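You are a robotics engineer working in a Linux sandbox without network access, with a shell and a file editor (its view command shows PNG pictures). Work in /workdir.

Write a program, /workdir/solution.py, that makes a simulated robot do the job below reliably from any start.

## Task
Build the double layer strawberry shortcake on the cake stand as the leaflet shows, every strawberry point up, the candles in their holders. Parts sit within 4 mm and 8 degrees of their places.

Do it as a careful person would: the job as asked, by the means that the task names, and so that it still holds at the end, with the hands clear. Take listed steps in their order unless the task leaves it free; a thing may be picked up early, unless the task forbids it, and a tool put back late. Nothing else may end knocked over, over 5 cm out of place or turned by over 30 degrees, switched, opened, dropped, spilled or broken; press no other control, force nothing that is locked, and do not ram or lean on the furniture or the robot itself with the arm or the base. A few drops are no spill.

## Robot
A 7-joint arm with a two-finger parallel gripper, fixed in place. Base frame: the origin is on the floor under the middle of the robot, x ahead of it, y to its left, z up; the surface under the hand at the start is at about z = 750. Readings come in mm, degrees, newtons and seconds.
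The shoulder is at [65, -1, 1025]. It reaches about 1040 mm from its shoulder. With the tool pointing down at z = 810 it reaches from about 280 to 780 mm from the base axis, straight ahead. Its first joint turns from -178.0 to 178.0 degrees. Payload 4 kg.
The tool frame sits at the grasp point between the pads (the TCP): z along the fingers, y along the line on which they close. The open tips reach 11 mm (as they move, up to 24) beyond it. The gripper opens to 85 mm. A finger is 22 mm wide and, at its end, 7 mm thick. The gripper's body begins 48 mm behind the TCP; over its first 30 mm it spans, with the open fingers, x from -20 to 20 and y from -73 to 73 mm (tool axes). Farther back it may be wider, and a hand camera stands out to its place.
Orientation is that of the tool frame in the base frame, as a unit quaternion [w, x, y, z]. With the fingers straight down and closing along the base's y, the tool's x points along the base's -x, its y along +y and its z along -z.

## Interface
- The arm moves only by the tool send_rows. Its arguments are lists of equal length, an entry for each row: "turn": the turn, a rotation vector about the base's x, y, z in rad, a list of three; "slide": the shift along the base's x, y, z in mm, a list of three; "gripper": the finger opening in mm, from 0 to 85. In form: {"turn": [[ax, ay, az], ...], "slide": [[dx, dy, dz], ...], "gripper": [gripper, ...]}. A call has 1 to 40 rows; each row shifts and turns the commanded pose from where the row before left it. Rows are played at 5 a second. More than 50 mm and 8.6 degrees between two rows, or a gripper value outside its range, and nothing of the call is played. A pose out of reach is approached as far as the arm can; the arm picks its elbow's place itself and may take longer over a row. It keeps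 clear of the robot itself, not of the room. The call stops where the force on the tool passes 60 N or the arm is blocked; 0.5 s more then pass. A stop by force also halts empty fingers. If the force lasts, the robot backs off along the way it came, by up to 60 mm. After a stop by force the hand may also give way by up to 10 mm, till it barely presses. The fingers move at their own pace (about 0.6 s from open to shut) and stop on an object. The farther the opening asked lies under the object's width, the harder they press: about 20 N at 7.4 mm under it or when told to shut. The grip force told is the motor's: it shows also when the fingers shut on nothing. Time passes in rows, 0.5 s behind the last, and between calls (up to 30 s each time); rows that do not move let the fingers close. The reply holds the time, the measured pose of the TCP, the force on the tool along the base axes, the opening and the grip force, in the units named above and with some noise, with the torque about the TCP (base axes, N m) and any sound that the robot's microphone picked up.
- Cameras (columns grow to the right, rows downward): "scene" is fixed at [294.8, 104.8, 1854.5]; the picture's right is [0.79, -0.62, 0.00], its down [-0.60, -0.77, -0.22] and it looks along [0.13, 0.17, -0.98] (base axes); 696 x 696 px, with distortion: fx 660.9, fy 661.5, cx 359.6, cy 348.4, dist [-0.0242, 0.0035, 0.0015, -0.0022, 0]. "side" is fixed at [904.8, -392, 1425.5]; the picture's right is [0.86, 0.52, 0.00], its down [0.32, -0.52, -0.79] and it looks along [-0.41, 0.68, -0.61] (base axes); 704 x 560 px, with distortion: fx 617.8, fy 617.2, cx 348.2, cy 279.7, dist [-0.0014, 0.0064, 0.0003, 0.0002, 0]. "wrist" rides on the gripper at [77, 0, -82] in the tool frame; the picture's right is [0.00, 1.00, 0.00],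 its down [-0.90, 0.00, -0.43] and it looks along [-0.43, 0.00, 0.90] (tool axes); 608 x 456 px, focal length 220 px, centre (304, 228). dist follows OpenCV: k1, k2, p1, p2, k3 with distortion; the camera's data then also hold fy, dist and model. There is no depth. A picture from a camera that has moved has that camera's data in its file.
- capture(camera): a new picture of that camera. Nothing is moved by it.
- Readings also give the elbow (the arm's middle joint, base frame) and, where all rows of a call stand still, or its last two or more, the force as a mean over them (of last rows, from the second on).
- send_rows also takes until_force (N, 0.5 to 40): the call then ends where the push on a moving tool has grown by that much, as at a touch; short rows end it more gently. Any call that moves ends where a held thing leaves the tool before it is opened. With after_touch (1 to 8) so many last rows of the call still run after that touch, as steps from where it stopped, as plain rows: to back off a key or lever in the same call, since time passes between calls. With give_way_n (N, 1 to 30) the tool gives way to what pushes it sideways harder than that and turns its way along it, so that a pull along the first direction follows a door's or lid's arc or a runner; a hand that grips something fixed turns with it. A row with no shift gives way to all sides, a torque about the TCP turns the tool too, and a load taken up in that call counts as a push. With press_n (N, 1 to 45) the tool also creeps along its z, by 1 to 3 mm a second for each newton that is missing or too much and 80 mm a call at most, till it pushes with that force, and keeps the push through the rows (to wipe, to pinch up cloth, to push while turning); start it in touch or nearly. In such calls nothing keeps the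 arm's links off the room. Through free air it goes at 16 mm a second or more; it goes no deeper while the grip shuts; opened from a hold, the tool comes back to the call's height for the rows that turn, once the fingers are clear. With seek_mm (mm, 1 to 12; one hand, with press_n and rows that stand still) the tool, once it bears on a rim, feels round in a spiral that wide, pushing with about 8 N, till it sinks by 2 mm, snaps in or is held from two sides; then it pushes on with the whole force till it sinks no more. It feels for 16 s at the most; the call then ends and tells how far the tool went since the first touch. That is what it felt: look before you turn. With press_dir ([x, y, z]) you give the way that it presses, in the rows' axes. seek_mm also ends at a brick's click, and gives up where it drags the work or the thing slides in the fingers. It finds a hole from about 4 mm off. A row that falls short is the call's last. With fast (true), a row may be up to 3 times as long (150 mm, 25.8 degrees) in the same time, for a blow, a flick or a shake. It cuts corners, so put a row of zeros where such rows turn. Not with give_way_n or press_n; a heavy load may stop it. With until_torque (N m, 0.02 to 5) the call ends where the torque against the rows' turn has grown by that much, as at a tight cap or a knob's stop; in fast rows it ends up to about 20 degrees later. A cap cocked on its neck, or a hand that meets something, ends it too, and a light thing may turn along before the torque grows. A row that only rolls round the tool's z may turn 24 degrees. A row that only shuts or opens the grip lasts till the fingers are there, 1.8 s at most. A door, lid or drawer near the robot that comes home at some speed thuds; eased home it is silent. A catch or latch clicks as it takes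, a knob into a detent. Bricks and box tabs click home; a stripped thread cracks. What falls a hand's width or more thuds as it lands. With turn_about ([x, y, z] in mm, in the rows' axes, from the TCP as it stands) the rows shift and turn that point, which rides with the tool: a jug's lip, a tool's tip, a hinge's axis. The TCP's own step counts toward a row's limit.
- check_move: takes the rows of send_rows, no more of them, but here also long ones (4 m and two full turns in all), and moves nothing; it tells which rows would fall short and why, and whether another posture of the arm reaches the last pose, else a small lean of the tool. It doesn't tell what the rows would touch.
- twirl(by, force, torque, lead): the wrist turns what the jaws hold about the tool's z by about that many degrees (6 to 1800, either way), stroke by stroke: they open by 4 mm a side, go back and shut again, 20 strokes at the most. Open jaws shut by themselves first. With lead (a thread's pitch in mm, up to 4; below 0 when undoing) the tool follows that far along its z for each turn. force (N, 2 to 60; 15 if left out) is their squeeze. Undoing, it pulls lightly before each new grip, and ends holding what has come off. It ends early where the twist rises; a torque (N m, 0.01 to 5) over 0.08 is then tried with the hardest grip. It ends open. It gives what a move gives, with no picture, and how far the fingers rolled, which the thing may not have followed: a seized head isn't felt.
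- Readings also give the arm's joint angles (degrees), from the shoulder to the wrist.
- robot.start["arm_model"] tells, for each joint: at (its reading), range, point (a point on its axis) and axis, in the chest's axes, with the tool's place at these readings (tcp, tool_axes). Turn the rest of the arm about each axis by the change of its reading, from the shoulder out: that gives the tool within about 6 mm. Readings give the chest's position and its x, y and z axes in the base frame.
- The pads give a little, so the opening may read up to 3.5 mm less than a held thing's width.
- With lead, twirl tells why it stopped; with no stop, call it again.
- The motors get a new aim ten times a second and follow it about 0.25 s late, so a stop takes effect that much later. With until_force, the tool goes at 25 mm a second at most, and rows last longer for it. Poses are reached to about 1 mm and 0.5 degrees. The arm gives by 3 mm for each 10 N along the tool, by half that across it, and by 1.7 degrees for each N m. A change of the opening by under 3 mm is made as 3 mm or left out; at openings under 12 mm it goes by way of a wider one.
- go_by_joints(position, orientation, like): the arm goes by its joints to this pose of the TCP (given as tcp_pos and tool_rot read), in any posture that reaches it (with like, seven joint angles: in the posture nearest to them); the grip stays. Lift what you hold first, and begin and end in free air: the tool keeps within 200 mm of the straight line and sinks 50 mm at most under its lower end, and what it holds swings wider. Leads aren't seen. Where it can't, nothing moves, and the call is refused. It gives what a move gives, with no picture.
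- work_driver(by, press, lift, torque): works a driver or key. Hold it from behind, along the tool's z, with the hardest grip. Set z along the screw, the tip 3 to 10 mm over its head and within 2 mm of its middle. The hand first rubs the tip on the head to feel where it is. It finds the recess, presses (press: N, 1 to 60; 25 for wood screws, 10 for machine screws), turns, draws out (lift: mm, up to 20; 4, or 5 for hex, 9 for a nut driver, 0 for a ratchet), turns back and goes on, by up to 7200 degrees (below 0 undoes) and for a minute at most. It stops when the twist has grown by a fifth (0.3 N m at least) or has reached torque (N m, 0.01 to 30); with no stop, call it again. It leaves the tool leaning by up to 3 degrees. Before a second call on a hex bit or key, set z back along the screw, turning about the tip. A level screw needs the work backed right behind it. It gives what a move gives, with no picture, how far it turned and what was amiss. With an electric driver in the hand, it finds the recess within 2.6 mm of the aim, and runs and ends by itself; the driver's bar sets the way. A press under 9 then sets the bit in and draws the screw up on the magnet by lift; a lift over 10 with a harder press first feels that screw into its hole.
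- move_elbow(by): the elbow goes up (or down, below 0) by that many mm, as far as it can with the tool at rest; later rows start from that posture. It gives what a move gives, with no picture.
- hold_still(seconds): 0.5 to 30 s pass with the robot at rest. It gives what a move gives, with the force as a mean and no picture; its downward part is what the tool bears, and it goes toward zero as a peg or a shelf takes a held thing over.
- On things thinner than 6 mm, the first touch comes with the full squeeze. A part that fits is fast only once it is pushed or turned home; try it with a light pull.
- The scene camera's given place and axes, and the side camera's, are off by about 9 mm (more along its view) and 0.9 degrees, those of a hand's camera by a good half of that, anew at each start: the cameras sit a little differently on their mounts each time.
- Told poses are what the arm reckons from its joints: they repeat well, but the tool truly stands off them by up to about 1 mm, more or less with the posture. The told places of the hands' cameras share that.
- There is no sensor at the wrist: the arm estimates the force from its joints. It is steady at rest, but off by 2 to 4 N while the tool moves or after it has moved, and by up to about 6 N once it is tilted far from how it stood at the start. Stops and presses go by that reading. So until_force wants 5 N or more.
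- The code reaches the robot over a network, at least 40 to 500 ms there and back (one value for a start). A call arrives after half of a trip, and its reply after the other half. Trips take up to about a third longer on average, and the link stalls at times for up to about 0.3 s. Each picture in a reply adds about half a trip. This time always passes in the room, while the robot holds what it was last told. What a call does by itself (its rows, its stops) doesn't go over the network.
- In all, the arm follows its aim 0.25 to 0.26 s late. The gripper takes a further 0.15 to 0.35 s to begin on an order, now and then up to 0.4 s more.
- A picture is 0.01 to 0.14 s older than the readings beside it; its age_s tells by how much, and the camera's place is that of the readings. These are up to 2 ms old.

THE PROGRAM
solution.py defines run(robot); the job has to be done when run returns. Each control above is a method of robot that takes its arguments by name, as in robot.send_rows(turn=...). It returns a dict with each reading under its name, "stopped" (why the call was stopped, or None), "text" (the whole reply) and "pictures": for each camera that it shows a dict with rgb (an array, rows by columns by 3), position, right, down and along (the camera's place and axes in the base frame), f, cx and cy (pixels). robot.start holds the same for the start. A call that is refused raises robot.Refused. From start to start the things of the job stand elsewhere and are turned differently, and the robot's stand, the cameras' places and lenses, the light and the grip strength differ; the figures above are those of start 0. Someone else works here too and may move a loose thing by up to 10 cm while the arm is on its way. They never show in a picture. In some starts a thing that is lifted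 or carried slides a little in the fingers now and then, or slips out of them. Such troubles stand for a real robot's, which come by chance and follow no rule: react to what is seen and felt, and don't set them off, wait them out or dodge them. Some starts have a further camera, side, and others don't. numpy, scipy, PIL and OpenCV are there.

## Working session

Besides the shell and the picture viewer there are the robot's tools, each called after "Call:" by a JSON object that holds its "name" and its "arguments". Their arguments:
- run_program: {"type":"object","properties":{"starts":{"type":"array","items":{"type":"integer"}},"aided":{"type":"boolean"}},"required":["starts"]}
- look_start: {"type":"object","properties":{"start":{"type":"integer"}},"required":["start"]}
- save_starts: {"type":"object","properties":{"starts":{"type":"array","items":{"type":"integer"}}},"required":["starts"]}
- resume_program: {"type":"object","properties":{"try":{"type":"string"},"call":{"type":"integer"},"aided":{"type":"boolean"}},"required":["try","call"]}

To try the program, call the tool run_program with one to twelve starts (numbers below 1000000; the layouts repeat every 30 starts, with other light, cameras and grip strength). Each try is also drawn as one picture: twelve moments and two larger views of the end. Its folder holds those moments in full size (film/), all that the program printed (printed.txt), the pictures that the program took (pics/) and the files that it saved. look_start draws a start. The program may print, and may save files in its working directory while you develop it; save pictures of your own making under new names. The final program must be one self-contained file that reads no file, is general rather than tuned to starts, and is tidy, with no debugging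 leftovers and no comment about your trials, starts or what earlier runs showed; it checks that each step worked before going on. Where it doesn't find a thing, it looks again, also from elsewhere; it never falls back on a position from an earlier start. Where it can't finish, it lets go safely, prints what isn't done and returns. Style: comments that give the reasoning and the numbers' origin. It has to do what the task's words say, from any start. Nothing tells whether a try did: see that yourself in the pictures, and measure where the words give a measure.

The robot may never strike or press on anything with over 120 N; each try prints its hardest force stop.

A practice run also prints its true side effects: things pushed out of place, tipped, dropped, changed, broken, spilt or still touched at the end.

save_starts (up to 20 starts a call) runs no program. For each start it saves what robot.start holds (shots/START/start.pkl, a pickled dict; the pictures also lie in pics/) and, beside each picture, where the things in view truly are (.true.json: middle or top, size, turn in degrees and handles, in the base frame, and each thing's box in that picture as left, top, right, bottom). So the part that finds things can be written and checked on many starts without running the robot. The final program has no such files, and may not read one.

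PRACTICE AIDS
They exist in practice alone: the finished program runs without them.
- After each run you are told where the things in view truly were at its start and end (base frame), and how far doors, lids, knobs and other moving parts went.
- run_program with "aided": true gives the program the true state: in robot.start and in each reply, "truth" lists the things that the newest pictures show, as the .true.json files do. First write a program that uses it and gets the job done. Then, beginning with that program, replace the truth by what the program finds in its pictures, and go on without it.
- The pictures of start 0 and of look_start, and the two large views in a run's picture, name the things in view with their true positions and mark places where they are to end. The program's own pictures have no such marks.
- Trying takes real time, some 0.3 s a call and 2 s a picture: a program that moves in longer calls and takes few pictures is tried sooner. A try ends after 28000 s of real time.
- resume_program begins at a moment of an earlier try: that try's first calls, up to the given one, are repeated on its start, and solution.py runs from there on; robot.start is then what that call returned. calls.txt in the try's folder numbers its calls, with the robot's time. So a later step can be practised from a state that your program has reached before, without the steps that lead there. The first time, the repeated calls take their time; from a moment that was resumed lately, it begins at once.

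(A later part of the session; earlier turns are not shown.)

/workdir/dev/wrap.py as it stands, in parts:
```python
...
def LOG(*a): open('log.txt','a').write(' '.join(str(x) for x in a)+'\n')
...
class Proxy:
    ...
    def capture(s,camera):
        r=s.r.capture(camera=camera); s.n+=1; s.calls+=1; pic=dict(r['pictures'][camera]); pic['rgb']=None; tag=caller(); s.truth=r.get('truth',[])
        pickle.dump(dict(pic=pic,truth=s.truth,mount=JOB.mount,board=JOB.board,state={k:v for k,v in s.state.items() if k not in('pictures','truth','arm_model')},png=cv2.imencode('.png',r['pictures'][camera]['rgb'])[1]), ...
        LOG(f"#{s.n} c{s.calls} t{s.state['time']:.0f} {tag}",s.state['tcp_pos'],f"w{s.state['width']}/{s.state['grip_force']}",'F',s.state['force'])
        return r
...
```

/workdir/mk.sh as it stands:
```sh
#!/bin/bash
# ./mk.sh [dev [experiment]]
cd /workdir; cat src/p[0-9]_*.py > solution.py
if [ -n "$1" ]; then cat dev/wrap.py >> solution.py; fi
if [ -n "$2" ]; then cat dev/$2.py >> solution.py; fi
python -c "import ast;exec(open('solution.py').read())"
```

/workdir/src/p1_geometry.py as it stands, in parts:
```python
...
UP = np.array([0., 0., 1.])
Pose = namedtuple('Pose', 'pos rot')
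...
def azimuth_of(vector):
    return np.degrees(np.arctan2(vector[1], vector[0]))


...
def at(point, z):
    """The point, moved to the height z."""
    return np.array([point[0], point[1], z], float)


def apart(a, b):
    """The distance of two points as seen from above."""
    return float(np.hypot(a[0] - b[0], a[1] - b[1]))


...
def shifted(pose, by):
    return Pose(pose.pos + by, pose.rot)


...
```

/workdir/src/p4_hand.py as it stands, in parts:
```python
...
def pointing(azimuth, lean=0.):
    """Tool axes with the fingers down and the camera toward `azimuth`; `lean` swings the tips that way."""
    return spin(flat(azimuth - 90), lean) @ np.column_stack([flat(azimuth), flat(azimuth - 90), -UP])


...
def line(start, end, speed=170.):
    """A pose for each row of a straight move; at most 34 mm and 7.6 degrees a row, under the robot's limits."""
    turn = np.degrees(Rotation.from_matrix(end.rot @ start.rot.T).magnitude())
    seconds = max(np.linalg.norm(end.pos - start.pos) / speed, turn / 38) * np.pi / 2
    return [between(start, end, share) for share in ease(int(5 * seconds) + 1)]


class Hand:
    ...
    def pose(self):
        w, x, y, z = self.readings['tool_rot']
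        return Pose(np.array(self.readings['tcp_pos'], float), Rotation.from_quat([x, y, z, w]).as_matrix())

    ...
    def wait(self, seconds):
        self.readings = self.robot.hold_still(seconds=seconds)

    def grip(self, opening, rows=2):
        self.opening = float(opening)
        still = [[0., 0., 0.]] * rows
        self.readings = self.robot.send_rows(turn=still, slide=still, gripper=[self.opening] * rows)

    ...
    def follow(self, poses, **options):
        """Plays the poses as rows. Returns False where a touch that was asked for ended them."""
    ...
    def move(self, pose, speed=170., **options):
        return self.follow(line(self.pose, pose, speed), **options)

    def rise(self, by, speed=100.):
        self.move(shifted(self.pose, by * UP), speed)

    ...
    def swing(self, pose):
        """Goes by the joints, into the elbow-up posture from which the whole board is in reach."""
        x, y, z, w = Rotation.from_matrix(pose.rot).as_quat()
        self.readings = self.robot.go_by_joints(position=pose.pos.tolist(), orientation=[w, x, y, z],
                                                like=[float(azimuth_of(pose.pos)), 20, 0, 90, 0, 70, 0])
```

```bash
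cd /workdir && grep -c . runs/048_start3/log.txt; grep -B1 -A1 EVENT runs/048_start3/log.txt; echo; sed 's/from //; s/order //; s/ yaw//' runs/048_start3/log.txt | head -75
```

```text
94
b0 n0 from 40.0 40.5 dy +0.2 dz -0.7 yaw 7 order 26.9 1.3:24.4/15.1 1.8:26.9/0.0 EVENT 26.9/0.0
b1 n0 from 33.0 32.9 dy +1.5 dz -1.2 yaw -7 order 26.9 1.3:27.6/1.4 3.0:27.6/1.2
--
b1 n7 from 33.0 33.1 dy -1.5 dz +0.4 yaw -28 order 26.6 1.3:27.6/2.4 2.9:27.6/2.2
b1 n8 from 40.0 40.5 dy -0.4 dz +1.1 yaw -21 order 26.9 1.3:25.3/18.5 2.0:30.8/0.1 EVENT 26.9/0.2
b2 n0 from 33.0 32.9 dy -1.2 dz +0.4 yaw 0 order 26.6 1.3:27.1/1.2 2.9:27.1/0.7
b2 n1 from 33.0 33.1 dy -1.6 dz +1.7 yaw -7 order 26.6 1.3:27.6/1.9 2.9:27.6/2.0
b2 n2 from 40.0 40.0 dy +0.6 dz +0.8 yaw -14 order 26.6 1.3:25.5/20.2 2.1:30.4/0.1 EVENT 26.5/0.0
b3 n0 from 40.0 40.5 dy +0.2 dz +0.3 yaw 0 order 26.9 1.3:27.6/1.8 2.9:27.6/2.2
--
b3 n2 from 40.0 40.0 dy +1.8 dz -1.8 yaw -7 order 26.6 1.3:27.1/0.2 2.9:27.1/0.8
b3 n3 from 40.0 40.5 dy -1.2 dz -0.9 yaw 0 order 26.9 1.3:24.8/18.1 2.0:26.9/0.0 EVENT 26.9/0.0
b4 n0 from 40.0 39.6 dy +0.7 dz +0.5 yaw 0 order 26.6 1.3:27.6/0.9 2.9:27.6/1.7
--
b4 n4 from 33.0 32.4 dy +1.0 dz -1.4 yaw 7 order 26.9 1.3:27.1/1.3 2.9:27.1/1.2
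b4 n5 from 40.0 40.0 dy +0.0 dz +0.9 yaw 14 order 26.6 1.3:24.4/16.6 1.9:26.9/0.0 EVENT 26.9/0.1
b5 n0 from 45.0 45.5 dy +1.1 dz +0.0 yaw -7 order 26.9 1.3:27.1/0.5 2.9:27.1/0.7
--
b5 n8 from 45.0 45.5 dy +1.7 dz +1.0 yaw -7 order 26.9 1.3:27.1/1.7 2.9:27.1/1.4
b5 n9 from 33.0 32.9 dy -1.4 dz +1.6 yaw -14 order 26.6 1.3:23.9/15.7 2.0:26.5/0.0 EVENT 26.5/0.0
b6 n0 from 45.0 45.5 dy +1.7 dz +1.1 yaw 7 order 26.6 1.3:27.1/0.8 2.9:27.1/1.5
--
b6 n7 from 40.0 40.5 dy -1.0 dz +0.3 yaw 0 order 26.6 1.3:27.6/1.8 2.9:27.6/2.2
b6 n8 from 45.0 45.3 dy -0.8 dz +1.2 yaw -7 order 26.9 1.3:24.8/16.6 1.9:26.9/0.0 EVENT 26.9/0.0
b7 n0 from 33.0 32.9 dy -0.5 dz +1.3 yaw 0 order 26.9 1.3:27.1/1.1 2.9:27.1/0.5
--
b7 n2 from 33.0 32.9 dy -0.9 dz +1.3 yaw -14 order 26.6 1.3:27.6/1.3 2.9:27.6/2.0
b7 n3 from 33.0 33.1 dy +1.5 dz +1.0 yaw -21 order 26.9 1.3:25.3/18.0 2.1:26.5/0.1 EVENT 26.9/0.5
b7 n4 from 45.0 44.9 dy +0.1 dz -0.7 yaw -21 order 26.6 1.3:26.9/0.1 2.9:26.9/0.4
--
b8 n1 from 33.0 33.1 dy -0.5 dz +0.5 yaw 7 order 26.6 1.4:27.6/2.9 3.0:27.6/2.5
b8 n2 from 33.0 33.1 dy -1.6 dz +1.0 yaw 0 order 26.9 1.3:25.3/17.6 2.0:30.4/0.0 EVENT 27.1/0.0
b9 n0 from 45.0 45.3 dy -1.2 dz -1.0 yaw 7 order 26.9 1.3:27.6/0.4 2.9:27.6/1.2
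--
b9 n3 from 45.0 45.5 dy -1.9 dz +1.2 yaw 7 order 26.9 1.3:27.1/1.1 2.9:27.1/1.4
b9 n4 from 40.0 40.0 dy +1.4 dz +1.2 yaw 0 order 26.6 1.4:24.8/17.9 2.0:26.5/0.1 EVENT 26.9/0.7
b9 n5 from 40.0 39.6 dy -0.3 dz -1.0 yaw 7 order 26.9 1.3:26.9/0.0 2.9:26.9/0.0
--
b10 n10 from 33.0 33.1 dy -0.4 dz -0.8 yaw 0 order 26.9 1.3:27.6/0.6 3.0:27.6/0.9
b10 n11 from 40.0 40.5 dy -0.4 dz +0.0 yaw 7 order 26.9 1.3:25.3/18.0 1.9:26.9/0.7 EVENT 26.9/0.6
b10 n12 from 40.0 40.0 dy +0.7 dz -0.4 yaw 0 order 26.9 1.3:26.9/0.0 2.9:26.9/0.0
b10 n13 from 45.0 44.9 dy -1.2 dz +1.5 yaw -7 order 26.9 1.3:27.1/0.2 2.9:27.1/0.6
b11 n0 from 33.0 33.1 dy +0.0 dz -0.7 yaw 0 order 26.9 1.3:24.8/16.2 2.1:26.9/0.0 EVENT 26.9/0.1
b12 n0 from 40.0 39.6 dy +0.1 dz +0.9 yaw 7 order 26.6 1.3:27.1/1.3 2.9:27.1/1.4
--
b12 n4 from 45.0 45.3 dy +0.0 dz -0.7 yaw 7 order 26.9 1.3:27.1/0.1 2.9:27.1/0.0
b12 n5 from 40.0 40.5 dy +1.7 dz +1.2 yaw 0 order 26.9 1.3:24.4/16.1 2.0:26.9/0.1 EVENT 26.9/0.2

b0 n0 40.0 40.5 dy +0.2 dz -0.7 7 26.9 1.3:24.4/15.1 1.8:26.9/0.0 EVENT 26.9/0.0
b1 n0 33.0 32.9 dy +1.5 dz -1.2 -7 26.9 1.3:27.6/1.4 3.0:27.6/1.2
b1 n1 45.0 45.3 dy +1.1 dz -1.6 0 26.6 1.3:27.6/1.9 2.9:27.6/2.4
b1 n2 40.0 40.5 dy -2.0 dz -0.4 -7 26.9 1.3:27.6/1.5 2.9:27.6/0.9
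b1 n3 45.0 44.4 dy -0.8 dz +0.5 -7 26.9 1.3:27.1/1.9 2.9:27.1/1.4
b1 n4 33.0 33.1 dy +0.6 dz -1.5 -14 26.9 1.3:27.6/1.0 2.9:27.6/1.1
b1 n5 33.0 33.6 dy +1.1 dz +0.1 -21 26.9 1.3:27.6/2.3 2.9:27.6/2.2
b1 n6 40.0 40.5 dy +1.1 dz -1.2 -21 26.6 1.3:27.6/2.5 2.9:27.6/1.7
b1 n7 33.0 33.1 dy -1.5 dz +0.4 -28 26.6 1.3:27.6/2.4 2.9:27.6/2.2
b1 n8 40.0 40.5 dy -0.4 dz +1.1 -21 26.9 1.3:25.3/18.5 2.0:30.8/0.1 EVENT 26.9/0.2
b2 n0 33.0 32.9 dy -1.2 dz +0.4 0 26.6 1.3:27.1/1.2 2.9:27.1/0.7
b2 n1 33.0 33.1 dy -1.6 dz +1.7 -7 26.6 1.3:27.6/1.9 2.9:27.6/2.0
b2 n2 40.0 40.0 dy +0.6 dz +0.8 -14 26.6 1.3:25.5/20.2 2.1:30.4/0.1 EVENT 26.5/0.0
b3 n0 40.0 40.5 dy +0.2 dz +0.3 0 26.9 1.3:27.6/1.8 2.9:27.6/2.2
b3 n1 45.0 45.3 dy +1.4 dz +1.2 -7 26.6 1.3:27.1/1.6 2.9:27.1/1.4
b3 n2 40.0 40.0 dy +1.8 dz -1.8 -7 26.6 1.3:27.1/0.2 2.9:27.1/0.8
b3 n3 40.0 40.5 dy -1.2 dz -0.9 0 26.9 1.3:24.8/18.1 2.0:26.9/0.0 EVENT 26.9/0.0
b4 n0 40.0 39.6 dy +0.7 dz +0.5 0 26.6 1.3:27.6/0.9 2.9:27.6/1.7
b4 n1 40.0 40.5 dy +1.5 dz +1.5 0 26.9 1.3:27.6/0.9 2.9:27.6/0.5
b4 n2 45.0 45.5 dy -0.3 dz +1.1 0 26.6 1.3:27.1/1.8 2.9:27.1/1.9
b4 n3 33.0 33.1 dy -1.6 dz +0.7 7 26.9 1.3:27.6/0.7 2.9:27.6/0.6
b4 n4 33.0 32.4 dy +1.0 dz -1.4 7 26.9 1.3:27.1/1.3 2.9:27.1/1.2
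b4 n5 40.0 40.0 dy +0.0 dz +0.9 14 26.6 1.3:24.4/16.6 1.9:26.9/0.0 EVENT 26.9/0.1
b5 n0 45.0 45.5 dy +1.1 dz +0.0 -7 26.9 1.3:27.1/0.5 2.9:27.1/0.7
b5 n1 40.0 40.0 dy +0.0 dz +1.3 -14 26.9 1.4:27.6/1.2 2.9:27.6/0.8
b5 n2 40.0 40.5 dy -0.8 dz +0.3 -14 26.9 1.3:27.6/1.0 2.9:27.6/1.7
b5 n3 45.0 45.3 dy -0.8 dz +0.8 -21 26.6 1.3:27.6/2.5 2.9:27.6/2.5
b5 n4 40.0 40.5 dy +1.2 dz +0.8 -14 26.9 1.3:27.6/1.1 2.9:27.6/0.6
b5 n5 45.0 45.5 dy -0.1 dz +0.0 -14 26.6 1.3:27.6/1.6 2.9:27.6/0.9
b5 n6 45.0 45.3 dy -1.5 dz +0.0 -14 26.6 1.3:27.1/2.5 3.0:27.1/2.5
b5 n7 45.0 45.3 dy -0.3 dz -0.2 -7 26.6 1.3:27.6/0.4 2.9:27.6/1.2
b5 n8 45.0 45.5 dy +1.7 dz +1.0 -7 26.9 1.3:27.1/1.7 2.9:27.1/1.4
b5 n9 33.0 32.9 dy -1.4 dz +1.6 -14 26.6 1.3:23.9/15.7 2.0:26.5/0.0 EVENT 26.5/0.0
b6 n0 45.0 45.5 dy +1.7 dz +1.1 7 26.6 1.3:27.1/0.8 2.9:27.1/1.5
b6 n1 33.0 33.1 dy +0.0 dz +0.2 14 26.9 1.3:27.6/0.9 2.9:27.6/1.1
b6 n2 33.0 33.6 dy +0.2 dz -1.5 21 26.6 1.3:27.6/2.6 2.9:27.6/2.0
b6 n3 33.0 33.1 dy -2.2 dz +0.4 14 26.9 1.3:27.6/1.1 3.0:27.6/1.0
b6 n4 40.0 39.6 dy +0.8 dz -0.6 14 26.6 1.4:27.1/0.6 3.0:27.1/1.6
b6 n5 40.0 40.5 dy +0.7 dz -0.8 7 26.9 1.3:27.6/1.0 2.9:27.6/0.4
b6 n6 40.0 40.5 dy -1.5 dz +1.5 0 26.6 1.3:27.6/1.3 2.9:27.6/1.8
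b6 n7 40.0 40.5 dy -1.0 dz +0.3 0 26.6 1.3:27.6/1.8 2.9:27.6/2.2
b6 n8 45.0 45.3 dy -0.8 dz +1.2 -7 26.9 1.3:24.8/16.6 1.9:26.9/0.0 EVENT 26.9/0.0
b7 n0 33.0 32.9 dy -0.5 dz +1.3 0 26.9 1.3:27.1/1.1 2.9:27.1/0.5
b7 n1 33.0 33.1 dy -1.4 dz -1.3 -7 26.9 1.3:27.6/1.1 2.9:27.6/1.0
b7 n2 33.0 32.9 dy -0.9 dz +1.3 -14 26.6 1.3:27.6/1.3 2.9:27.6/2.0
b7 n3 33.0 33.1 dy +1.5 dz +1.0 -21 26.9 1.3:25.3/18.0 2.1:26.5/0.1 EVENT 26.9/0.5
b7 n4 45.0 44.9 dy +0.1 dz -0.7 -21 26.6 1.3:26.9/0.1 2.9:26.9/0.4
b7 n5 40.0 40.0 dy +0.1 dz -0.3 -21 26.9 1.3:26.9/0.2 2.9:26.9/0.5
b7 n6 33.0 32.9 dy +1.5 dz +1.4 -14 26.6 1.3:27.1/0.4 2.9:27.1/0.7
b7 n7 45.0 45.3 dy +1.0 dz +0.0 -21 26.6 1.3:27.1/0.2 2.9:27.1/0.1
b7 n8 40.0 40.0 dy -0.7 dz -0.9 -28 26.6 1.3:26.5/0.2 2.9:26.5/0.0
b7 n9 33.0 33.1 dy +0.8 dz -1.1 -35 26.6 1.3:26.9/1.3 2.9:26.9/0.7
b7 n10 45.0 44.9 dy -0.4 dz -1.0 -35 26.9 1.3:26.9/0.6 2.9:26.9/0.8
b7 n11 45.0 44.9 dy +1.9 dz +1.2 -40 26.9 1.3:27.1/0.2 2.9:27.1/0.5
b7 n12 45.0 45.3 dy -2.0 dz +0.2 -40 26.9 1.4:27.1/0.2 3.0:27.1/0.1
b7 n13 45.0 45.3 dy +1.3 dz +0.2 -40 26.9 1.3:27.1/0.0 2.9:27.1/0.0
b8 n0 40.0 40.5 dy -0.0 dz +0.7 0 26.6 1.3:27.6/2.5 3.0:27.6/3.0
b8 n1 33.0 33.1 dy -0.5 dz +0.5 7 26.6 1.4:27.6/2.9 3.0:27.6/2.5
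b8 n2 33.0 33.1 dy -1.6 dz +1.0 0 26.9 1.3:25.3/17.6 2.0:30.4/0.0 EVENT 27.1/0.0
b9 n0 45.0 45.3 dy -1.2 dz -1.0 7 26.9 1.3:27.6/0.4 2.9:27.6/1.2
b9 n1 33.0 32.9 dy +1.3 dz +0.0 7 26.6 1.3:27.1/1.8 2.9:27.1/1.7
b9 n2 33.0 33.1 dy -1.0 dz -1.4 14 26.9 1.3:27.6/1.0 2.9:27.6/0.7
b9 n3 45.0 45.5 dy -1.9 dz +1.2 7 26.9 1.3:27.1/1.1 2.9:27.1/1.4
b9 n4 40.0 40.0 dy +1.4 dz +1.2 0 26.6 1.4:24.8/17.9 2.0:26.5/0.1 EVENT 26.9/0.7
b9 n5 40.0 39.6 dy -0.3 dz -1.0 7 26.9 1.3:26.9/0.0 2.9:26.9/0.0
b9 n6 40.0 39.6 dy +1.5 dz +0.1 7 26.9 1.3:26.9/0.0 2.9:26.9/0.1
b9 n7 40.0 39.6 dy -1.5 dz +0.9 7 26.6 1.3:26.9/0.1 3.0:26.9/0.0
b9 n8 45.0 44.9 dy +1.4 dz +0.7 0 26.6 1.3:27.1/0.4 2.9:27.1/0.4
b9 n9 45.0 44.9 dy -1.9 dz +0.6 0 26.9 1.3:26.9/0.5 2.9:26.9/0.0
b9 n10 40.0 40.0 dy -1.3 dz +0.9 0 26.6 1.3:26.9/0.0 2.9:26.9/0.0
b9 n11 45.0 44.9 dy +1.4 dz -1.3 -7 26.6 1.3:27.1/0.5 2.9:27.1/0.1
b9 n12 40.0 40.0 dy +0.6 dz -1.1 0 26.9 1.3:27.1/0.0 2.9:27.1/0.1
b9 n13 40.0 40.5 dy -1.1 dz +0.9 0 26.9 1.3:27.1/0.0 2.9:27.1/0.0
b10 n0 33.0 33.1 dy +0.8 dz -0.7 0 26.9 1.3:27.6/0.8 2.9:27.6/0.8
b10 n1 45.0 45.5 dy -0.8 dz +0.3 7 26.6 1.3:27.6/2.0 2.9:27.6/2.3
```

```bash
cd /workdir && cat > dev/e3.py <<'E'
def experiment(robot):
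    R=robot.r; hand=Hand(R); rng=np.random.default_rng(1)
    B=[np.array(t['centre'],float) for t in robot.start['truth'] if 'straw' in t['name']]
    B.sort(key=azimuth_of,reverse=True)
    hand.swing(Pose(at(B[0],960),pointing(azimuth_of(B[0]))))
    def goto(b):
        hand.opening=40.
        if hand.pose.pos[2]<850: hand.rise(70)
        for _ in range(3):
            if apart(hand.pose.pos,b)>150: hand.move(Pose(at(hand.pose.pos,920),hand.pose.rot)); hand.move(Pose(at(b,920),pointing(azimuth_of(b))))
            hand.move(Pose(b+80*UP,pointing(azimuth_of(b))))
            n=min([np.array(t['centre'],float) for t in R.capture(camera='wrist')['truth'] if 'straw' in t['name']],key=lambda c:apart(c,b))
            d=apart(n,b); b=n
            if d<3: break
        hand.move(Pose(b+16*UP,pointing(azimuth_of(b))))
        return b+16*UP
    k=0; c=goto(B[0]); still=[[0.,0.,0.]]; n=0; order=26.6; out={}; nev=0
    def rows(g):
        hand.opening=float(g[-1]); hand.readings=R.send_rows(turn=still*len(g),slide=still*len(g),gripper=[float(x) for x in g]); return hand.readings
    def wiggle(): hand.move(Pose(c+rng.choice([-1,1])*UP,pointing(azimuth_of(B[k])+rng.choice([-4,4]))),30.)
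    for rep in range(REPS):
        for name in NAMES:
            o=order; g=[o]
            if name=='free': rows([55]); wiggle(); o=38.; g=[o]
            elif name=='quick': rows([40])
            elif name=='idle': rows([40]); hand.wait(1.)
            elif name=='move10': rows([40]); wiggle(); g=[o]*10
            elif name=='reopen': rows([36]); wiggle(); rows([45])
            elif name=='move1': rows([40]); wiggle()
            t0=hand.readings['time']; r=rows(g); s=f"{r['time']-t0:.1f}:{r['width']}/{r['grip_force']}"
            ev=bool(r['stopped']) or r['grip_force']>4.5 or r['width']<o-1.2
            if not ev and len(g)==1:
                r=rows(g); s+=f" {r['time']-t0:.1f}:{r['width']}/{r['grip_force']}"; ev=bool(r['stopped']) or r['grip_force']>4.5 or r['width']<o-1.2
            if ev: hand.wait(1.); s+=f" EVENT {hand.width}/{hand.squeeze}"; nev+=name!='free'
            out.setdefault(name,[]).append(ev)
            LOG(f'b{k} {name} {o:.1f}',s)
            if name!='free' and not ev and r['grip_force']<.35: order-=.3
            if nev>=2 and k<len(B)-1:
                rows([40]); k+=1; nev=0; order=26.6; c=goto(B[k])
    hand.grip(45); hand.rise(80)
    LOG({a:(sum(v),len(v)) for a,v in out.items()})
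REPS=40; NAMES=['free','quick','idle','move10','reopen','move1']
E
./mk.sh dev e3
```

```text
(no output)
```

Call:
{"name": "run_program", "arguments": {"starts": [3], "aided": true}}

```text
start 3: the program ran to its end; ended at 1223 s after 972 calls; force stops 0; side effects: cake berry2 broken; cake berry3 broken; cake berry4 broken; cake berry5 broken; cake berry7 broken; picture: runs/049_start3/film.png
truly, at the start (base frame, mm): cake stand middle [547.0, 365.0, 777.0], turned -45.0 degrees; bottom sponge layer middle [363.0, 584.0, 825.0], turned -35.0 degrees; top sponge layer middle [767.0, 181.0, 816.0], turned -35.0 degrees; hulled strawberry middle [298.0, 349.0, 777.0], turned -45.0 degrees; hulled strawberry middle [319.0, 421.0, 777.0], turned 2.0 degrees; hulled strawberry middle [244.0, 397.0, 777.0], turned 49.0 degrees; hulled strawberry middle [268.0, 471.0, 777.0], turned 96.0 degrees; hulled strawberry middle [196.0, 451.0, 777.0], turned 143.0 degrees; hulled strawberry middle [212.0, 518.0, 777.0], turned -170.0 degrees; hulled strawberry middle [148.0, 504.0, 777.0], turned -123.0 degrees; hulled strawberry middle [530.0, 114.0, 777.0], turned -76.0 degrees; hulled strawberry middle [600.0, 133.0, 777.0], turned -29.0 degrees; hulled strawberry middle [585.0, 67.0, 777.0], turned 18.0 degrees; hulled strawberry middle [650.0, 81.0, 777.0], turned 65.0 degrees; hulled strawberry middle [633.0, 14.0, 777.0], turned 112.0 degrees; hulled strawberry middle [705.0, 34.0, 777.0], turned 159.0 degrees
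truly, at the end (base frame, mm): cake stand middle [547.0, 365.0, 777.0], turned -45.0 degrees; bottom sponge layer middle [363.0, 584.0, 825.0], turned -35.0 degrees; top sponge layer middle [767.0, 181.0, 816.0], turned -35.0 degrees; hulled strawberry middle [298.0, 349.0, 777.0], turned -49.0 degrees; hulled strawberry middle [319.0, 421.0, 777.0], turned 3.0 degrees; hulled strawberry middle [244.0, 396.0, 777.0], turned 48.0 degrees; hulled strawberry middle [268.0, 471.0, 777.0], turned 100.0 degrees; hulled strawberry middle [197.0, 451.0, 777.0], turned 146.0 degrees; hulled strawberry middle [212.0, 518.0, 777.0], turned -169.0 degrees; hulled strawberry middle [148.0, 504.0, 777.0], turned -125.0 degrees; hulled strawberry middle [530.0, 114.0, 777.0], turned -76.0 degrees; hulled strawberry middle [600.0, 133.0, 777.0], turned -29.0 degrees; hulled strawberry middle [585.0, 67.0, 777.0], turned 18.0 degrees; hulled strawberry middle [650.0, 81.0, 777.0], turned 65.0 degrees; hulled strawberry middle [633.0, 14.0, 777.0], turned 112.0 degrees; hulled strawberry middle [705.0, 34.0, 777.0], turned 159.0 degrees
```

```bash
cd /workdir && grep -n EVENT runs/049_start3/log.txt; tail -1 runs/049_start3/log.txt; head -20 runs/049_start3/log.txt
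```

```text
3:b0 idle 26.6 2.0:26.5/0.2 EVENT 26.5/0.0
45:b0 idle 24.2 1.9:23.7/0.0 EVENT 23.9/0.0
46:b1 move10 26.6 2.0:29.7/0.1 EVENT 26.9/0.6
69:b1 idle 25.7 1.2:24.8/21.1 EVENT 26.0/1.0
75:b2 idle 26.6 1.9:29.2/1.8 EVENT 26.5/0.1
108:b2 move1 24.5 2.0:26.5/0.2 EVENT 24.4/0.1
113:b3 reopen 26.6 1.2:26.9/8.3 EVENT 26.5/0.0
137:b3 reopen 25.1 1.9:25.3/0.0 EVENT 25.3/0.2
141:b4 idle 26.6 2.1:26.5/0.0 EVENT 26.5/0.1
154:b4 move10 24.5 2.1:28.3/0.0 EVENT 24.4/0.3
159:b5 idle 26.6 2.2:29.7/0.1 EVENT 26.5/0.2
179:b5 reopen 24.2 1.0:24.8/4.9 EVENT 24.4/0.0
183:b6 idle 26.6 1.9:26.5/0.7 EVENT 26.5/1.4
214:b6 move10 25.7 2.1:29.7/0.1 EVENT 26.0/0.4
215:b7 reopen 26.6 2.1:30.4/0.1 EVENT 26.9/0.5
238:b7 move10 25.4 1.9:25.5/0.0 EVENT 26.0/0.5
239:b8 reopen 26.6 1.2:25.5/20.8 EVENT 26.9/0.6
{'free': (0, 40), 'quick': (0, 40), 'idle': (7, 40), 'move10': (4, 40), 'reopen': (5, 40), 'move1': (1, 40)}
b0 free 38.0 1.2:38.4/0.1 2.0:38.4/0.0
b0 quick 26.6 1.2:27.1/1.6 2.0:27.1/1.7
b0 idle 26.6 2.0:26.5/0.2 EVENT 26.5/0.0
b0 move10 26.6 2.8:26.5/0.0
b0 reopen 26.3 1.4:26.5/0.0 2.2:26.5/0.0
b0 move1 26.0 1.2:26.0/0.3 2.0:26.0/1.1
b0 free 38.0 1.2:37.5/0.0 2.0:37.5/0.0
b0 quick 26.0 1.3:26.0/0.5 2.1:26.0/0.1
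b0 idle 25.7 1.3:26.0/0.1 2.0:26.0/0.1
b0 move10 25.4 3.0:26.0/0.0
b0 reopen 25.1 1.2:25.5/0.6 2.0:25.5/1.4
b0 move1 25.1 1.2:25.5/0.6 2.0:25.5/0.7
b0 free 38.0 1.2:38.4/0.0 2.0:38.4/0.1
b0 quick 25.1 1.4:26.0/0.4 2.2:26.0/0.6
b0 idle 25.1 1.2:25.5/0.9 2.0:25.5/0.9
b0 move10 25.1 3.0:25.5/0.3
b0 reopen 24.8 1.4:25.5/1.4 2.2:25.5/2.1
b0 move1 24.8 1.2:25.5/0.1 2.1:25.5/0.7
b0 free 38.0 1.3:38.4/0.2 2.0:38.4/0.0
b0 quick 24.8 1.2:25.3/1.1 2.1:25.3/1.1
```

```bash
cd /workdir && cat > dev/e3.py <<'E'
def experiment(robot):
    R=robot.r; hand=Hand(R); rng=np.random.default_rng(1)
    B=[np.array(t['centre'],float) for t in robot.start['truth'] if 'straw' in t['name']]
    B.sort(key=azimuth_of,reverse=True)
    hand.swing(Pose(at(B[0],960),pointing(azimuth_of(B[0]))))
    def goto(b):
        hand.opening=40.
        if hand.pose.pos[2]<850: hand.rise(70)
        for _ in range(3):
            if apart(hand.pose.pos,b)>150: hand.move(Pose(at(hand.pose.pos,920),hand.pose.rot)); hand.move(Pose(at(b,920),pointing(azimuth_of(b))))
            hand.move(Pose(b+80*UP,pointing(azimuth_of(b))))
            n=min([np.array(t['centre'],float) for t in R.capture(camera='wrist')['truth'] if 'straw' in t['name']],key=lambda c:apart(c,b))
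            d=apart(n,b); b=n
            if d<3: break
        hand.move(Pose(b+16*UP,pointing(azimuth_of(b))))
        return b+16*UP
    k=0; c=goto(B[0]); still=[[0.,0.,0.]]; out={}
    def rows(g,slide=None):
        hand.opening=float(g[-1]); hand.readings=R.send_rows(turn=still*len(g),slide=slide or still*len(g),gripper=[float(x) for x in g]); return hand.readings
    def bad(r,o): return bool(r['stopped']) or r['grip_force']>9 or r['width']<min(o-1.2,25.7) or r['width']>29
    for rep in range(REPS):
        for name in NAMES:
            if sum(out.get(name,[]))>=3: continue
            G=Pose(c,pointing(azimuth_of(B[k]))); s=''; ev=False
            rows([40])
            if name=='wedge':
                o=26.7; hand.move(shifted(G,22*UP),60); rows([o]); t0=hand.readings['time']; s=f'({hand.width}) '
                try: hand.move(G,25.)
                except Trouble: ev=True
                r=hand.readings
            elif name=='firm':
                o=25.; hand.move(G); hand.wait(1.); t0=hand.readings['time']; r=rows([o])
            elif name=='light':
                o=27.2; hand.move(G); hand.wait(1.); t0=hand.readings['time']; r=rows([o])
            elif name=='step':
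                o=26.8; hand.move(G); rows([30]); t0=hand.readings['time']; r=rows([o])
            elif name=='moving':
                o=26.6; hand.move(shifted(G,2*UP)); hand.wait(1.); t0=hand.readings['time']; r=rows([o],[[0,0,-2.]])
            elif name=='alt':
                o=26.6; hand.move(G); hand.wait(1.); t0=hand.readings['time']; x=(1.5*G.rot[:,0]).tolist()
                r=rows([26.6,26.9]*3,[x,[-a for a in x]]*3)
            s+=f"{r['time']-t0:.1f}:{r['width']}/{r['grip_force']}"; ev|=bad(r,o)
            for _ in range(2):
                r=rows([hand.opening]); s+=f" {r['time']-t0:.1f}:{r['width']}/{r['grip_force']}"; ev|=bad(r,o)
            out.setdefault(name,[]).append(ev)
            LOG(f'b{k} {name} {o:.1f}',s,'EVENT'*ev)
            if ev:
                rows([40]); k+=1
                if k>=len(B): break
                c=goto(B[k])
        if k>=len(B): break
    hand.grip(45); hand.rise(80)
    LOG({a:(sum(v),len(v)) for a,v in out.items()})
REPS=25; NAMES=['light','wedge','step','moving','alt','firm']
E
./mk.sh dev e3
```

```text
(no output)
```

Call:
{"name": "run_program", "arguments": {"starts": [3], "aided": true}}

```text
start 3: the program ran to its end; ended at 1046 s after 871 calls; force stops 0; side effects: cake berry5 broken; picture: runs/050_start3/film.png
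truly, at the start (base frame, mm): cake stand middle [547.0, 365.0, 777.0], turned -45.0 degrees; bottom sponge layer middle [363.0, 584.0, 825.0], turned -35.0 degrees; top sponge layer middle [767.0, 181.0, 816.0], turned -35.0 degrees; hulled strawberry middle [298.0, 349.0, 777.0], turned -45.0 degrees; hulled strawberry middle [319.0, 421.0, 777.0], turned 2.0 degrees; hulled strawberry middle [244.0, 397.0, 777.0], turned 49.0 degrees; hulled strawberry middle [268.0, 471.0, 777.0], turned 96.0 degrees; hulled strawberry middle [196.0, 451.0, 777.0], turned 143.0 degrees; hulled strawberry middle [212.0, 518.0, 777.0], turned -170.0 degrees; hulled strawberry middle [148.0, 504.0, 777.0], turned -123.0 degrees; hulled strawberry middle [530.0, 114.0, 777.0], turned -76.0 degrees; hulled strawberry middle [600.0, 133.0, 777.0], turned -29.0 degrees; hulled strawberry middle [585.0, 67.0, 777.0], turned 18.0 degrees; hulled strawberry middle [650.0, 81.0, 777.0], turned 65.0 degrees; hulled strawberry middle [633.0, 14.0, 777.0], turned 112.0 degrees; hulled strawberry middle [705.0, 34.0, 777.0], turned 159.0 degrees
truly, at the end (base frame, mm): cake stand middle [547.0, 365.0, 777.0], turned -45.0 degrees; bottom sponge layer middle [363.0, 584.0, 825.0], turned -35.0 degrees; top sponge layer middle [766.0, 181.0, 816.0], turned -35.0 degrees; hulled strawberry middle [298.0, 349.0, 777.0], turned -45.0 degrees; hulled strawberry middle [312.0, 411.0, 777.0], turned 8.0 degrees; hulled strawberry middle [238.0, 388.0, 777.0], turned 43.0 degrees; hulled strawberry middle [267.0, 471.0, 777.0], turned 97.0 degrees; hulled strawberry middle [194.0, 446.0, 777.0], turned 141.0 degrees; hulled strawberry middle [212.0, 518.0, 777.0], turned -170.0 degrees; hulled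 strawberry middle [147.0, 503.0, 777.0], turned -121.0 degrees; hulled strawberry middle [530.0, 114.0, 777.0], turned -76.0 degrees; hulled strawberry middle [600.0, 133.0, 777.0], turned -29.0 degrees; hulled strawberry middle [585.0, 67.0, 777.0], turned 18.0 degrees; hulled strawberry middle [650.0, 81.0, 777.0], turned 65.0 degrees; hulled strawberry middle [633.0, 14.0, 777.0], turned 112.0 degrees; hulled strawberry middle [705.0, 34.0, 777.0], turned 159.0 degrees
```

```bash
cd /workdir && sort -s -k2,2 runs/050_start3/log.txt
```

```text
{'light': (0, 25), 'wedge': (1, 25), 'step': (1, 25), 'moving': (0, 25), 'alt': (0, 25), 'firm': (3, 15)}
b0 alt 26.6 1.8:27.1/0.5 2.6:27.1/0.9 3.4:27.1/0.6 
b2 alt 26.6 1.8:26.9/1.4 2.6:26.9/1.4 3.4:26.9/1.6 
b2 alt 26.6 1.8:27.1/0.9 2.6:27.1/0.4 3.4:27.1/0.7 
b2 alt 26.6 1.8:26.9/1.9 2.6:26.9/1.3 3.4:26.9/1.4 
b2 alt 26.6 1.8:26.9/1.4 2.6:26.9/1.4 3.4:26.9/1.5 
b2 alt 26.6 1.8:27.1/1.3 2.6:27.1/0.8 3.4:27.1/0.5 
b4 alt 26.6 1.8:27.1/2.9 2.6:27.1/2.1 3.4:27.1/2.3 
b4 alt 26.6 1.8:27.1/0.3 2.6:27.1/1.0 3.4:27.1/0.6 
b4 alt 26.6 1.8:27.1/1.1 2.6:27.1/1.0 3.4:27.1/1.3 
b4 alt 26.6 1.8:26.9/1.1 2.6:26.9/1.8 3.4:26.9/1.6 
b4 alt 26.6 1.8:27.1/1.3 2.6:27.1/1.1 3.4:27.1/1.7 
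b4 alt 26.6 1.8:26.9/1.1 2.6:26.9/1.0 3.4:26.9/1.2 
b4 alt 26.6 1.8:27.1/0.3 2.6:27.1/0.7 3.4:27.1/0.8 
b4 alt 26.6 1.8:27.1/1.0 2.6:27.1/1.0 3.4:27.1/1.0 
b4 alt 26.6 1.8:27.1/1.3 2.6:27.1/0.6 3.5:27.1/1.3 
b5 alt 26.6 1.8:27.6/1.1 2.6:27.6/0.8 3.4:27.6/0.0 
b5 alt 26.6 1.8:27.1/1.0 2.6:27.1/1.1 3.5:27.1/1.1 
b5 alt 26.6 1.8:27.1/0.5 2.6:27.1/1.1 3.4:27.1/1.6 
b5 alt 26.6 1.8:27.1/0.6 2.6:27.1/0.9 3.4:27.1/1.0 
b5 alt 26.6 1.7:27.1/0.6 2.6:27.1/0.9 3.4:27.1/0.9 
b5 alt 26.6 1.8:27.1/1.0 2.6:27.1/0.9 3.4:27.1/0.5 
b5 alt 26.6 1.8:27.1/0.8 2.6:27.1/0.8 3.4:27.1/0.6 
b5 alt 26.6 1.8:26.9/1.6 2.6:26.9/0.6 3.4:26.9/1.3 
b5 alt 26.6 1.8:26.9/1.5 2.6:26.9/1.0 3.4:26.9/1.0 
b5 alt 26.6 1.8:26.9/0.7 2.6:26.9/1.2 3.4:26.9/1.3 
b0 firm 25.0 1.3:26.0/8.9 2.5:25.3/0.5 3.3:25.3/0.7 EVENT
b2 firm 25.0 1.2:26.5/3.3 2.0:26.5/3.8 2.8:26.5/3.7 
b2 firm 25.0 1.3:26.0/5.1 2.1:26.0/4.7 2.9:26.0/5.6 
b2 firm 25.0 1.0:26.5/3.4 1.8:26.5/3.5 2.6:26.5/3.7 
b2 firm 25.0 1.1:26.5/3.6 2.0:26.5/3.5 2.8:26.5/3.6 
b2 firm 25.0 2.2:22.3/16.8 2.8:24.8/0.2 3.6:24.8/0.1 EVENT
b4 firm 25.0 1.0:26.9/3.4 1.8:26.9/3.4 2.6:26.9/3.8 
b4 firm 25.0 1.4:26.0/5.1 2.2:26.0/5.0 3.0:26.0/5.0 
b4 firm 25.0 1.4:26.0/5.0 2.2:26.0/5.2 3.0:26.0/5.3 
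b4 firm 25.0 1.0:26.5/3.5 1.8:26.5/3.5 2.6:26.5/3.6 
b4 firm 25.0 1.2:26.0/5.3 2.1:26.0/5.0 2.9:26.0/4.9 
b4 firm 25.0 1.3:26.5/3.6 2.1:26.5/3.3 2.8:26.5/3.2 
b4 firm 25.0 1.2:26.0/4.8 2.0:26.0/4.5 2.8:26.0/5.1 
b4 firm 25.0 1.0:26.5/3.1 1.8:26.5/2.9 2.6:26.5/2.5 
b4 firm 25.0 2.3:25.3/1.1 3.1:25.3/1.6 3.9:25.3/1.2 EVENT
b0 light 27.2 1.0:27.6/0.2 1.8:27.6/0.6 2.6:27.6/0.2 
b1 light 27.2 1.1:28.1/1.4 1.9:28.1/1.4 2.8:28.1/1.7 
b2 light 27.2 1.3:27.6/0.3 2.1:27.6/0.5 2.9:27.6/0.1 
b2 light 27.2 1.2:27.1/1.2 2.0:27.1/1.0 2.8:27.1/1.3 
b2 light 27.2 1.2:27.6/0.3 2.0:27.6/0.3 2.8:27.6/0.4 
b2 light 27.2 1.2:27.1/0.5 2.0:27.1/0.1 2.8:27.1/0.7 
b3 light 27.2 1.2:27.6/1.4 2.1:27.6/1.4 2.9:27.6/1.6 
b4 light 27.2 1.2:27.6/0.9 2.0:27.6/0.4 2.8:27.6/0.2 
b4 light 27.2 1.2:27.1/1.0 2.0:27.1/1.0 2.8:27.1/1.0 
b4 light 27.2 1.2:27.1/0.4 2.0:27.1/0.7 2.8:27.1/1.0 
b4 light 27.2 1.0:27.6/0.3 1.8:27.6/0.6 2.6:27.6/0.4 
b4 light 27.2 1.2:27.1/0.9 2.0:27.1/0.7 2.8:27.1/1.0 
b4 light 27.2 1.0:27.1/0.6 1.8:27.1/0.6 2.6:27.1/0.0 
b4 light 27.2 1.2:27.1/1.4 2.0:27.1/0.9 2.8:27.1/0.9 
b4 light 27.2 1.2:27.1/0.1 2.0:27.1/0.1 2.8:27.1/0.2 
b5 light 27.2 1.2:27.6/0.8 2.0:27.6/1.3 2.8:27.6/0.5 
b5 light 27.2 1.2:27.6/0.2 2.0:27.6/0.3 2.8:27.6/0.3 
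b5 light 27.2 1.2:27.1/0.4 2.1:27.1/0.3 2.8:27.1/0.1 
b5 light 27.2 1.2:27.1/0.1 2.0:27.1/0.4 2.8:27.1/0.1 
b5 light 27.2 1.6:27.1/0.1 2.4:27.1/0.5 3.2:27.1/0.3 
b5 light 27.2 1.2:27.1/0.1 2.0:27.1/0.2 2.8:27.1/0.8 
b5 light 27.2 1.2:27.1/0.8 2.1:27.1/0.8 2.8:27.1/0.6 
b5 light 27.2 1.2:27.6/0.5 2.0:27.6/0.4 2.8:27.6/0.5 
b5 light 27.2 1.2:27.1/0.9 2.0:27.1/0.7 2.8:27.1/0.1 
b5 light 27.2 1.2:27.1/0.4 2.0:27.1/1.4 2.8:27.1/1.5 
b0 moving 26.6 1.3:27.1/1.5 2.1:27.1/1.2 2.9:26.9/1.5 
b2 moving 26.6 1.3:27.1/0.9 2.1:27.1/0.7 2.9:27.1/1.0 
b2 moving 26.6 1.3:26.9/0.9 2.1:26.9/1.7 2.9:26.9/1.2 
b2 moving 26.6 1.3:27.6/1.2 2.3:27.6/0.6 3.1:27.6/0.9 
b2 moving 26.6 1.3:27.1/0.4 2.1:27.1/0.6 2.9:27.1/0.5 
b2 moving 26.6 1.4:26.9/1.3 2.2:26.9/1.4 3.0:26.9/1.0 
b4 moving 26.6 1.3:27.6/1.3 2.1:27.6/1.1 2.9:27.6/1.6 
b4 moving 26.6 1.3:26.9/1.4 2.1:26.9/1.2 2.9:26.9/1.4 
b4 moving 26.6 1.3:26.9/1.9 2.1:26.9/1.5 2.9:26.9/1.2 
b4 moving 26.6 1.3:27.1/0.2 2.1:27.1/1.1 2.9:27.1/1.1 
b4 moving 26.6 1.3:26.9/1.3 2.1:26.9/1.3 2.9:26.9/1.3 
b4 moving 26.6 1.3:27.1/0.9 2.1:27.1/1.1 2.9:27.1/0.7 
b4 moving 26.6 1.3:26.9/1.8 2.1:26.9/0.9 2.9:26.9/1.2 
b4 moving 26.6 1.3:26.9/1.8 2.2:26.9/1.0 3.0:26.9/1.1 
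b4 moving 26.6 1.3:26.9/0.8 2.1:26.9/1.4 2.9:26.9/1.3 
b5 moving 26.6 1.3:27.1/0.9 2.1:27.1/1.7 2.9:27.1/2.0 
b5 moving 26.6 1.3:26.9/1.6 2.1:26.9/1.1 2.9:26.9/1.0 
b5 moving 26.6 1.3:26.9/1.4 2.1:26.9/1.5 2.9:26.9/1.9 
b5 moving 26.6 1.3:26.9/1.8 2.1:26.9/1.3 2.9:26.9/1.5 
b5 moving 26.6 1.3:26.9/1.7 2.1:26.9/1.8 2.9:26.9/1.0 
b5 moving 26.6 1.3:26.9/1.8 2.1:26.9/1.6 2.9:26.9/1.2 
b5 moving 26.6 1.3:26.9/1.3 2.1:26.9/1.4 2.9:26.9/1.4 
b5 moving 26.6 1.3:27.6/0.2 2.1:27.6/0.7 2.9:27.6/0.9 
b5 moving 26.6 1.4:27.1/1.0 2.1:27.1/0.9 3.0:27.1/1.1 
b5 moving 26.6 1.3:27.1/1.0 2.1:27.1/1.2 2.9:27.1/0.8 
b0 step 26.8 1.3:27.1/1.0 2.1:27.1/0.5 2.9:27.1/1.0 
b2 step 26.8 1.3:27.1/0.9 2.1:27.1/1.6 2.9:27.1/1.2 
b2 step 26.8 1.3:27.1/1.0 2.1:27.1/1.2 2.9:27.1/1.2 
b2 step 26.8 1.3:27.1/0.4 2.1:27.1/1.5 2.9:27.1/0.3 
b2 step 26.8 1.3:27.1/0.9 2.1:27.1/0.6 2.9:27.1/0.7 
b2 step 26.8 1.3:27.1/0.2 2.1:27.1/0.8 2.9:27.1/0.6 
b3 step 26.8 1.3:24.4/16.4 1.9:29.2/2.1 2.7:26.5/0.0 EVENT
b4 step 26.8 1.4:27.1/0.9 2.2:27.1/0.6 3.1:27.1/0.4 
b4 step 26.8 1.2:27.1/0.8 2.1:27.1/1.1 2.9:27.1/0.6 
b4 step 26.8 1.4:26.9/1.4 2.2:26.9/1.6 3.1:26.9/0.9 
b4 step 26.8 1.3:27.1/0.6 2.1:27.1/1.2 2.9:27.1/0.8 
b4 step 26.8 1.3:26.9/1.8 2.1:26.9/1.2 2.9:26.9/1.2 
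b4 step 26.8 1.3:27.1/1.2 2.1:27.1/0.7 2.9:27.1/1.1 
b4 step 26.8 1.3:27.1/1.1 2.1:27.1/0.9 2.9:27.1/1.1 
b4 step 26.8 1.3:27.1/0.1 2.1:27.1/1.0 2.9:27.1/0.6 
b5 step 26.8 1.4:27.6/0.7 2.1:27.6/1.1 3.0:27.6/0.5 
b5 step 26.8 1.3:27.6/1.0 2.1:27.6/1.0 2.9:27.6/0.7 
b5 step 26.8 1.3:27.1/0.7 2.1:27.1/1.2 2.9:27.1/1.2 
b5 step 26.8 1.3:27.1/0.9 2.1:27.1/0.8 3.0:27.1/1.1 
b5 step 26.8 1.3:27.1/1.3 2.1:27.1/1.0 2.9:27.1/1.0 
b5 step 26.8 1.3:27.1/1.3 2.1:27.1/1.1 2.9:27.1/0.6 
b5 step 26.8 1.3:27.1/0.4 2.1:27.1/0.2 2.9:27.1/0.9 
b5 step 26.8 1.3:27.1/0.9 2.2:27.1/0.2 3.0:27.1/0.5 
b5 step 26.8 1.3:26.9/1.0 2.1:26.9/1.3 2.9:26.9/1.3 
b5 step 26.8 1.3:26.9/1.3 2.1:26.9/1.4 2.9:26.9/1.9 
b0 wedge 26.7 (26.5) 2.4:27.1/1.1 3.2:27.1/1.5 4.1:27.1/1.8 
b1 wedge 26.7 (26.9) 2.6:28.1/3.0 3.2:27.6/2.1 4.0:27.6/2.0 EVENT
b2 wedge 26.7 (26.5) 2.4:26.9/0.7 3.2:26.9/1.5 4.0:26.9/1.7 
b2 wedge 26.7 (26.5) 2.6:26.9/1.3 3.4:26.9/1.3 4.2:26.9/1.4 
b2 wedge 26.7 (26.5) 2.4:26.9/1.9 3.2:26.9/1.2 4.0:26.9/1.6 
b2 wedge 26.7 (26.5) 2.6:26.9/1.2 3.4:26.9/0.8 4.2:26.9/0.7 
b3 wedge 26.7 (26.5) 2.4:28.1/3.1 3.2:27.6/2.6 4.0:27.6/1.8 
b4 wedge 26.7 (26.9) 2.4:27.1/1.0 3.2:27.1/1.5 4.0:27.1/0.7 
b4 wedge 26.7 (26.5) 2.4:26.9/0.9 3.2:26.9/1.9 4.0:26.9/1.6 
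b4 wedge 26.7 (27.1) 2.5:27.1/0.2 3.3:27.1/0.6 4.1:27.1/0.1 
b4 wedge 26.7 (26.5) 2.4:26.9/1.5 3.2:27.1/1.3 4.0:27.1/1.0 
b4 wedge 26.7 (27.1) 2.4:27.1/1.0 3.2:27.1/0.7 4.0:27.1/0.3 
b4 wedge 26.7 (26.5) 2.4:26.9/1.1 3.2:26.9/1.3 4.0:26.9/0.7 
b4 wedge 26.7 (26.5) 2.6:26.9/0.9 3.4:26.9/1.1 4.2:26.9/1.2 
b4 wedge 26.7 (26.5) 2.4:26.9/1.4 3.2:26.9/1.2 4.0:26.9/1.3 
b5 wedge 26.7 (26.5) 2.4:27.6/2.1 3.4:27.1/1.4 4.3:27.1/1.8 
b5 wedge 26.7 (26.5) 2.4:27.1/1.3 3.2:27.1/0.7 4.0:27.1/1.0 
b5 wedge 26.7 (26.5) 2.7:26.9/1.4 3.4:26.9/1.1 4.3:26.9/1.4 
b5 wedge 26.7 (26.5) 2.4:26.9/0.8 3.2:26.9/1.1 4.0:26.9/1.2 
b5 wedge 26.7 (26.5) 2.4:26.9/1.5 3.2:26.9/0.9 4.0:26.9/1.1 
b5 wedge 26.7 (26.5) 2.4:26.9/1.4 3.2:26.9/1.2 4.0:26.9/1.4 
b5 wedge 26.7 (26.5) 2.6:26.9/1.1 3.4:26.9/1.5 4.2:26.9/1.7 
b5 wedge 26.7 (26.5) 2.4:26.9/1.4 3.3:26.9/1.0 4.0:26.9/0.9 
b5 wedge 26.7 (27.1) 2.7:27.1/0.4 3.5:27.1/0.2 4.3:27.1/0.0 
b5 wedge 26.7 (27.1) 2.4:27.1/0.4 3.2:27.1/0.1 4.0:27.1/0.1 
```

```bash
cd /workdir && cat > dev/e3.py <<'E'
def experiment(robot):
    R=robot.r; hand=Hand(R); rng=np.random.default_rng(1)
    B=[np.array(t['centre'],float) for t in robot.start['truth'] if 'straw' in t['name']]
    B.sort(key=azimuth_of,reverse=True)
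    hand.swing(Pose(at(B[0],960),pointing(azimuth_of(B[0]))))
    still=[[0.,0.,0.]]; out={}
    def rows(g,slide=None):
        hand.opening=float(g[-1]); hand.readings=R.send_rows(turn=still*len(g),slide=slide or still*len(g),gripper=[float(x) for x in g]); return hand.readings
    def bad(r,o): return bool(r['stopped']) or r['grip_force']>6 or r['width']<min(o-1.2,25.7) or r['width']>29.1
    hand.opening=40.; good=list(range(7)); spare=list(range(7,len(B))); n=0; seen=set()
    while n<N and good:
        for k in list(good):
            b=B[k]; rot=pointing(azimuth_of(b)+rng.choice([-10,0,10]))
            if apart(hand.pose.pos,b)>250: hand.move(Pose(at(hand.pose.pos,920),hand.pose.rot)); hand.move(Pose(at(b,920),rot))
            if k not in seen:
                for _ in range(2):
                    hand.move(Pose(b+70*UP,rot)); b=B[k]=min([np.array(t['centre'],float) for t in R.capture(camera='wrist')['truth'] if 'straw' in t['name']],key=lambda c:apart(c,b))
                    if apart(hand.pose.pos,b)<3: break
                seen.add(k)
            top=Pose(b+50*UP,rot); G=Pose(b+16*UP,rot)
            hand.follow(line(hand.pose,top)+line(top,G,90.))
            o1=ORD[n%len(ORD)]; n+=1; s=''
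            for stage,o in enumerate((o1,o1-.5)):
                t0=hand.readings['time']; r=rows([o]); s+=f" | {o:.1f} {r['time']-t0:.1f}:{r['width']}/{r['grip_force']}"; ev=bad(r,o)
                r=rows([o]); s+=f" {r['width']}/{r['grip_force']}"; ev|=bad(r,o)
                out.setdefault((o1,stage),[]).append(ev)
                if ev: s+=' EVENT'; rows([o]*3); rows([40]); break
                rows([(33,40)[stage]])
            LOG(f'b{k}',s)
            hand.move(top)
            if ev:
                good.remove(k)
                if len(good)<4 and spare: good=spare; spare=[]; break
    hand.rise(80)
    LOG({a:(sum(v),len(v)) for a,v in out.items()})
N=56; ORD=[27.2,27.5,27.35]
E
./mk.sh dev e3
```

```text
(no output)
```

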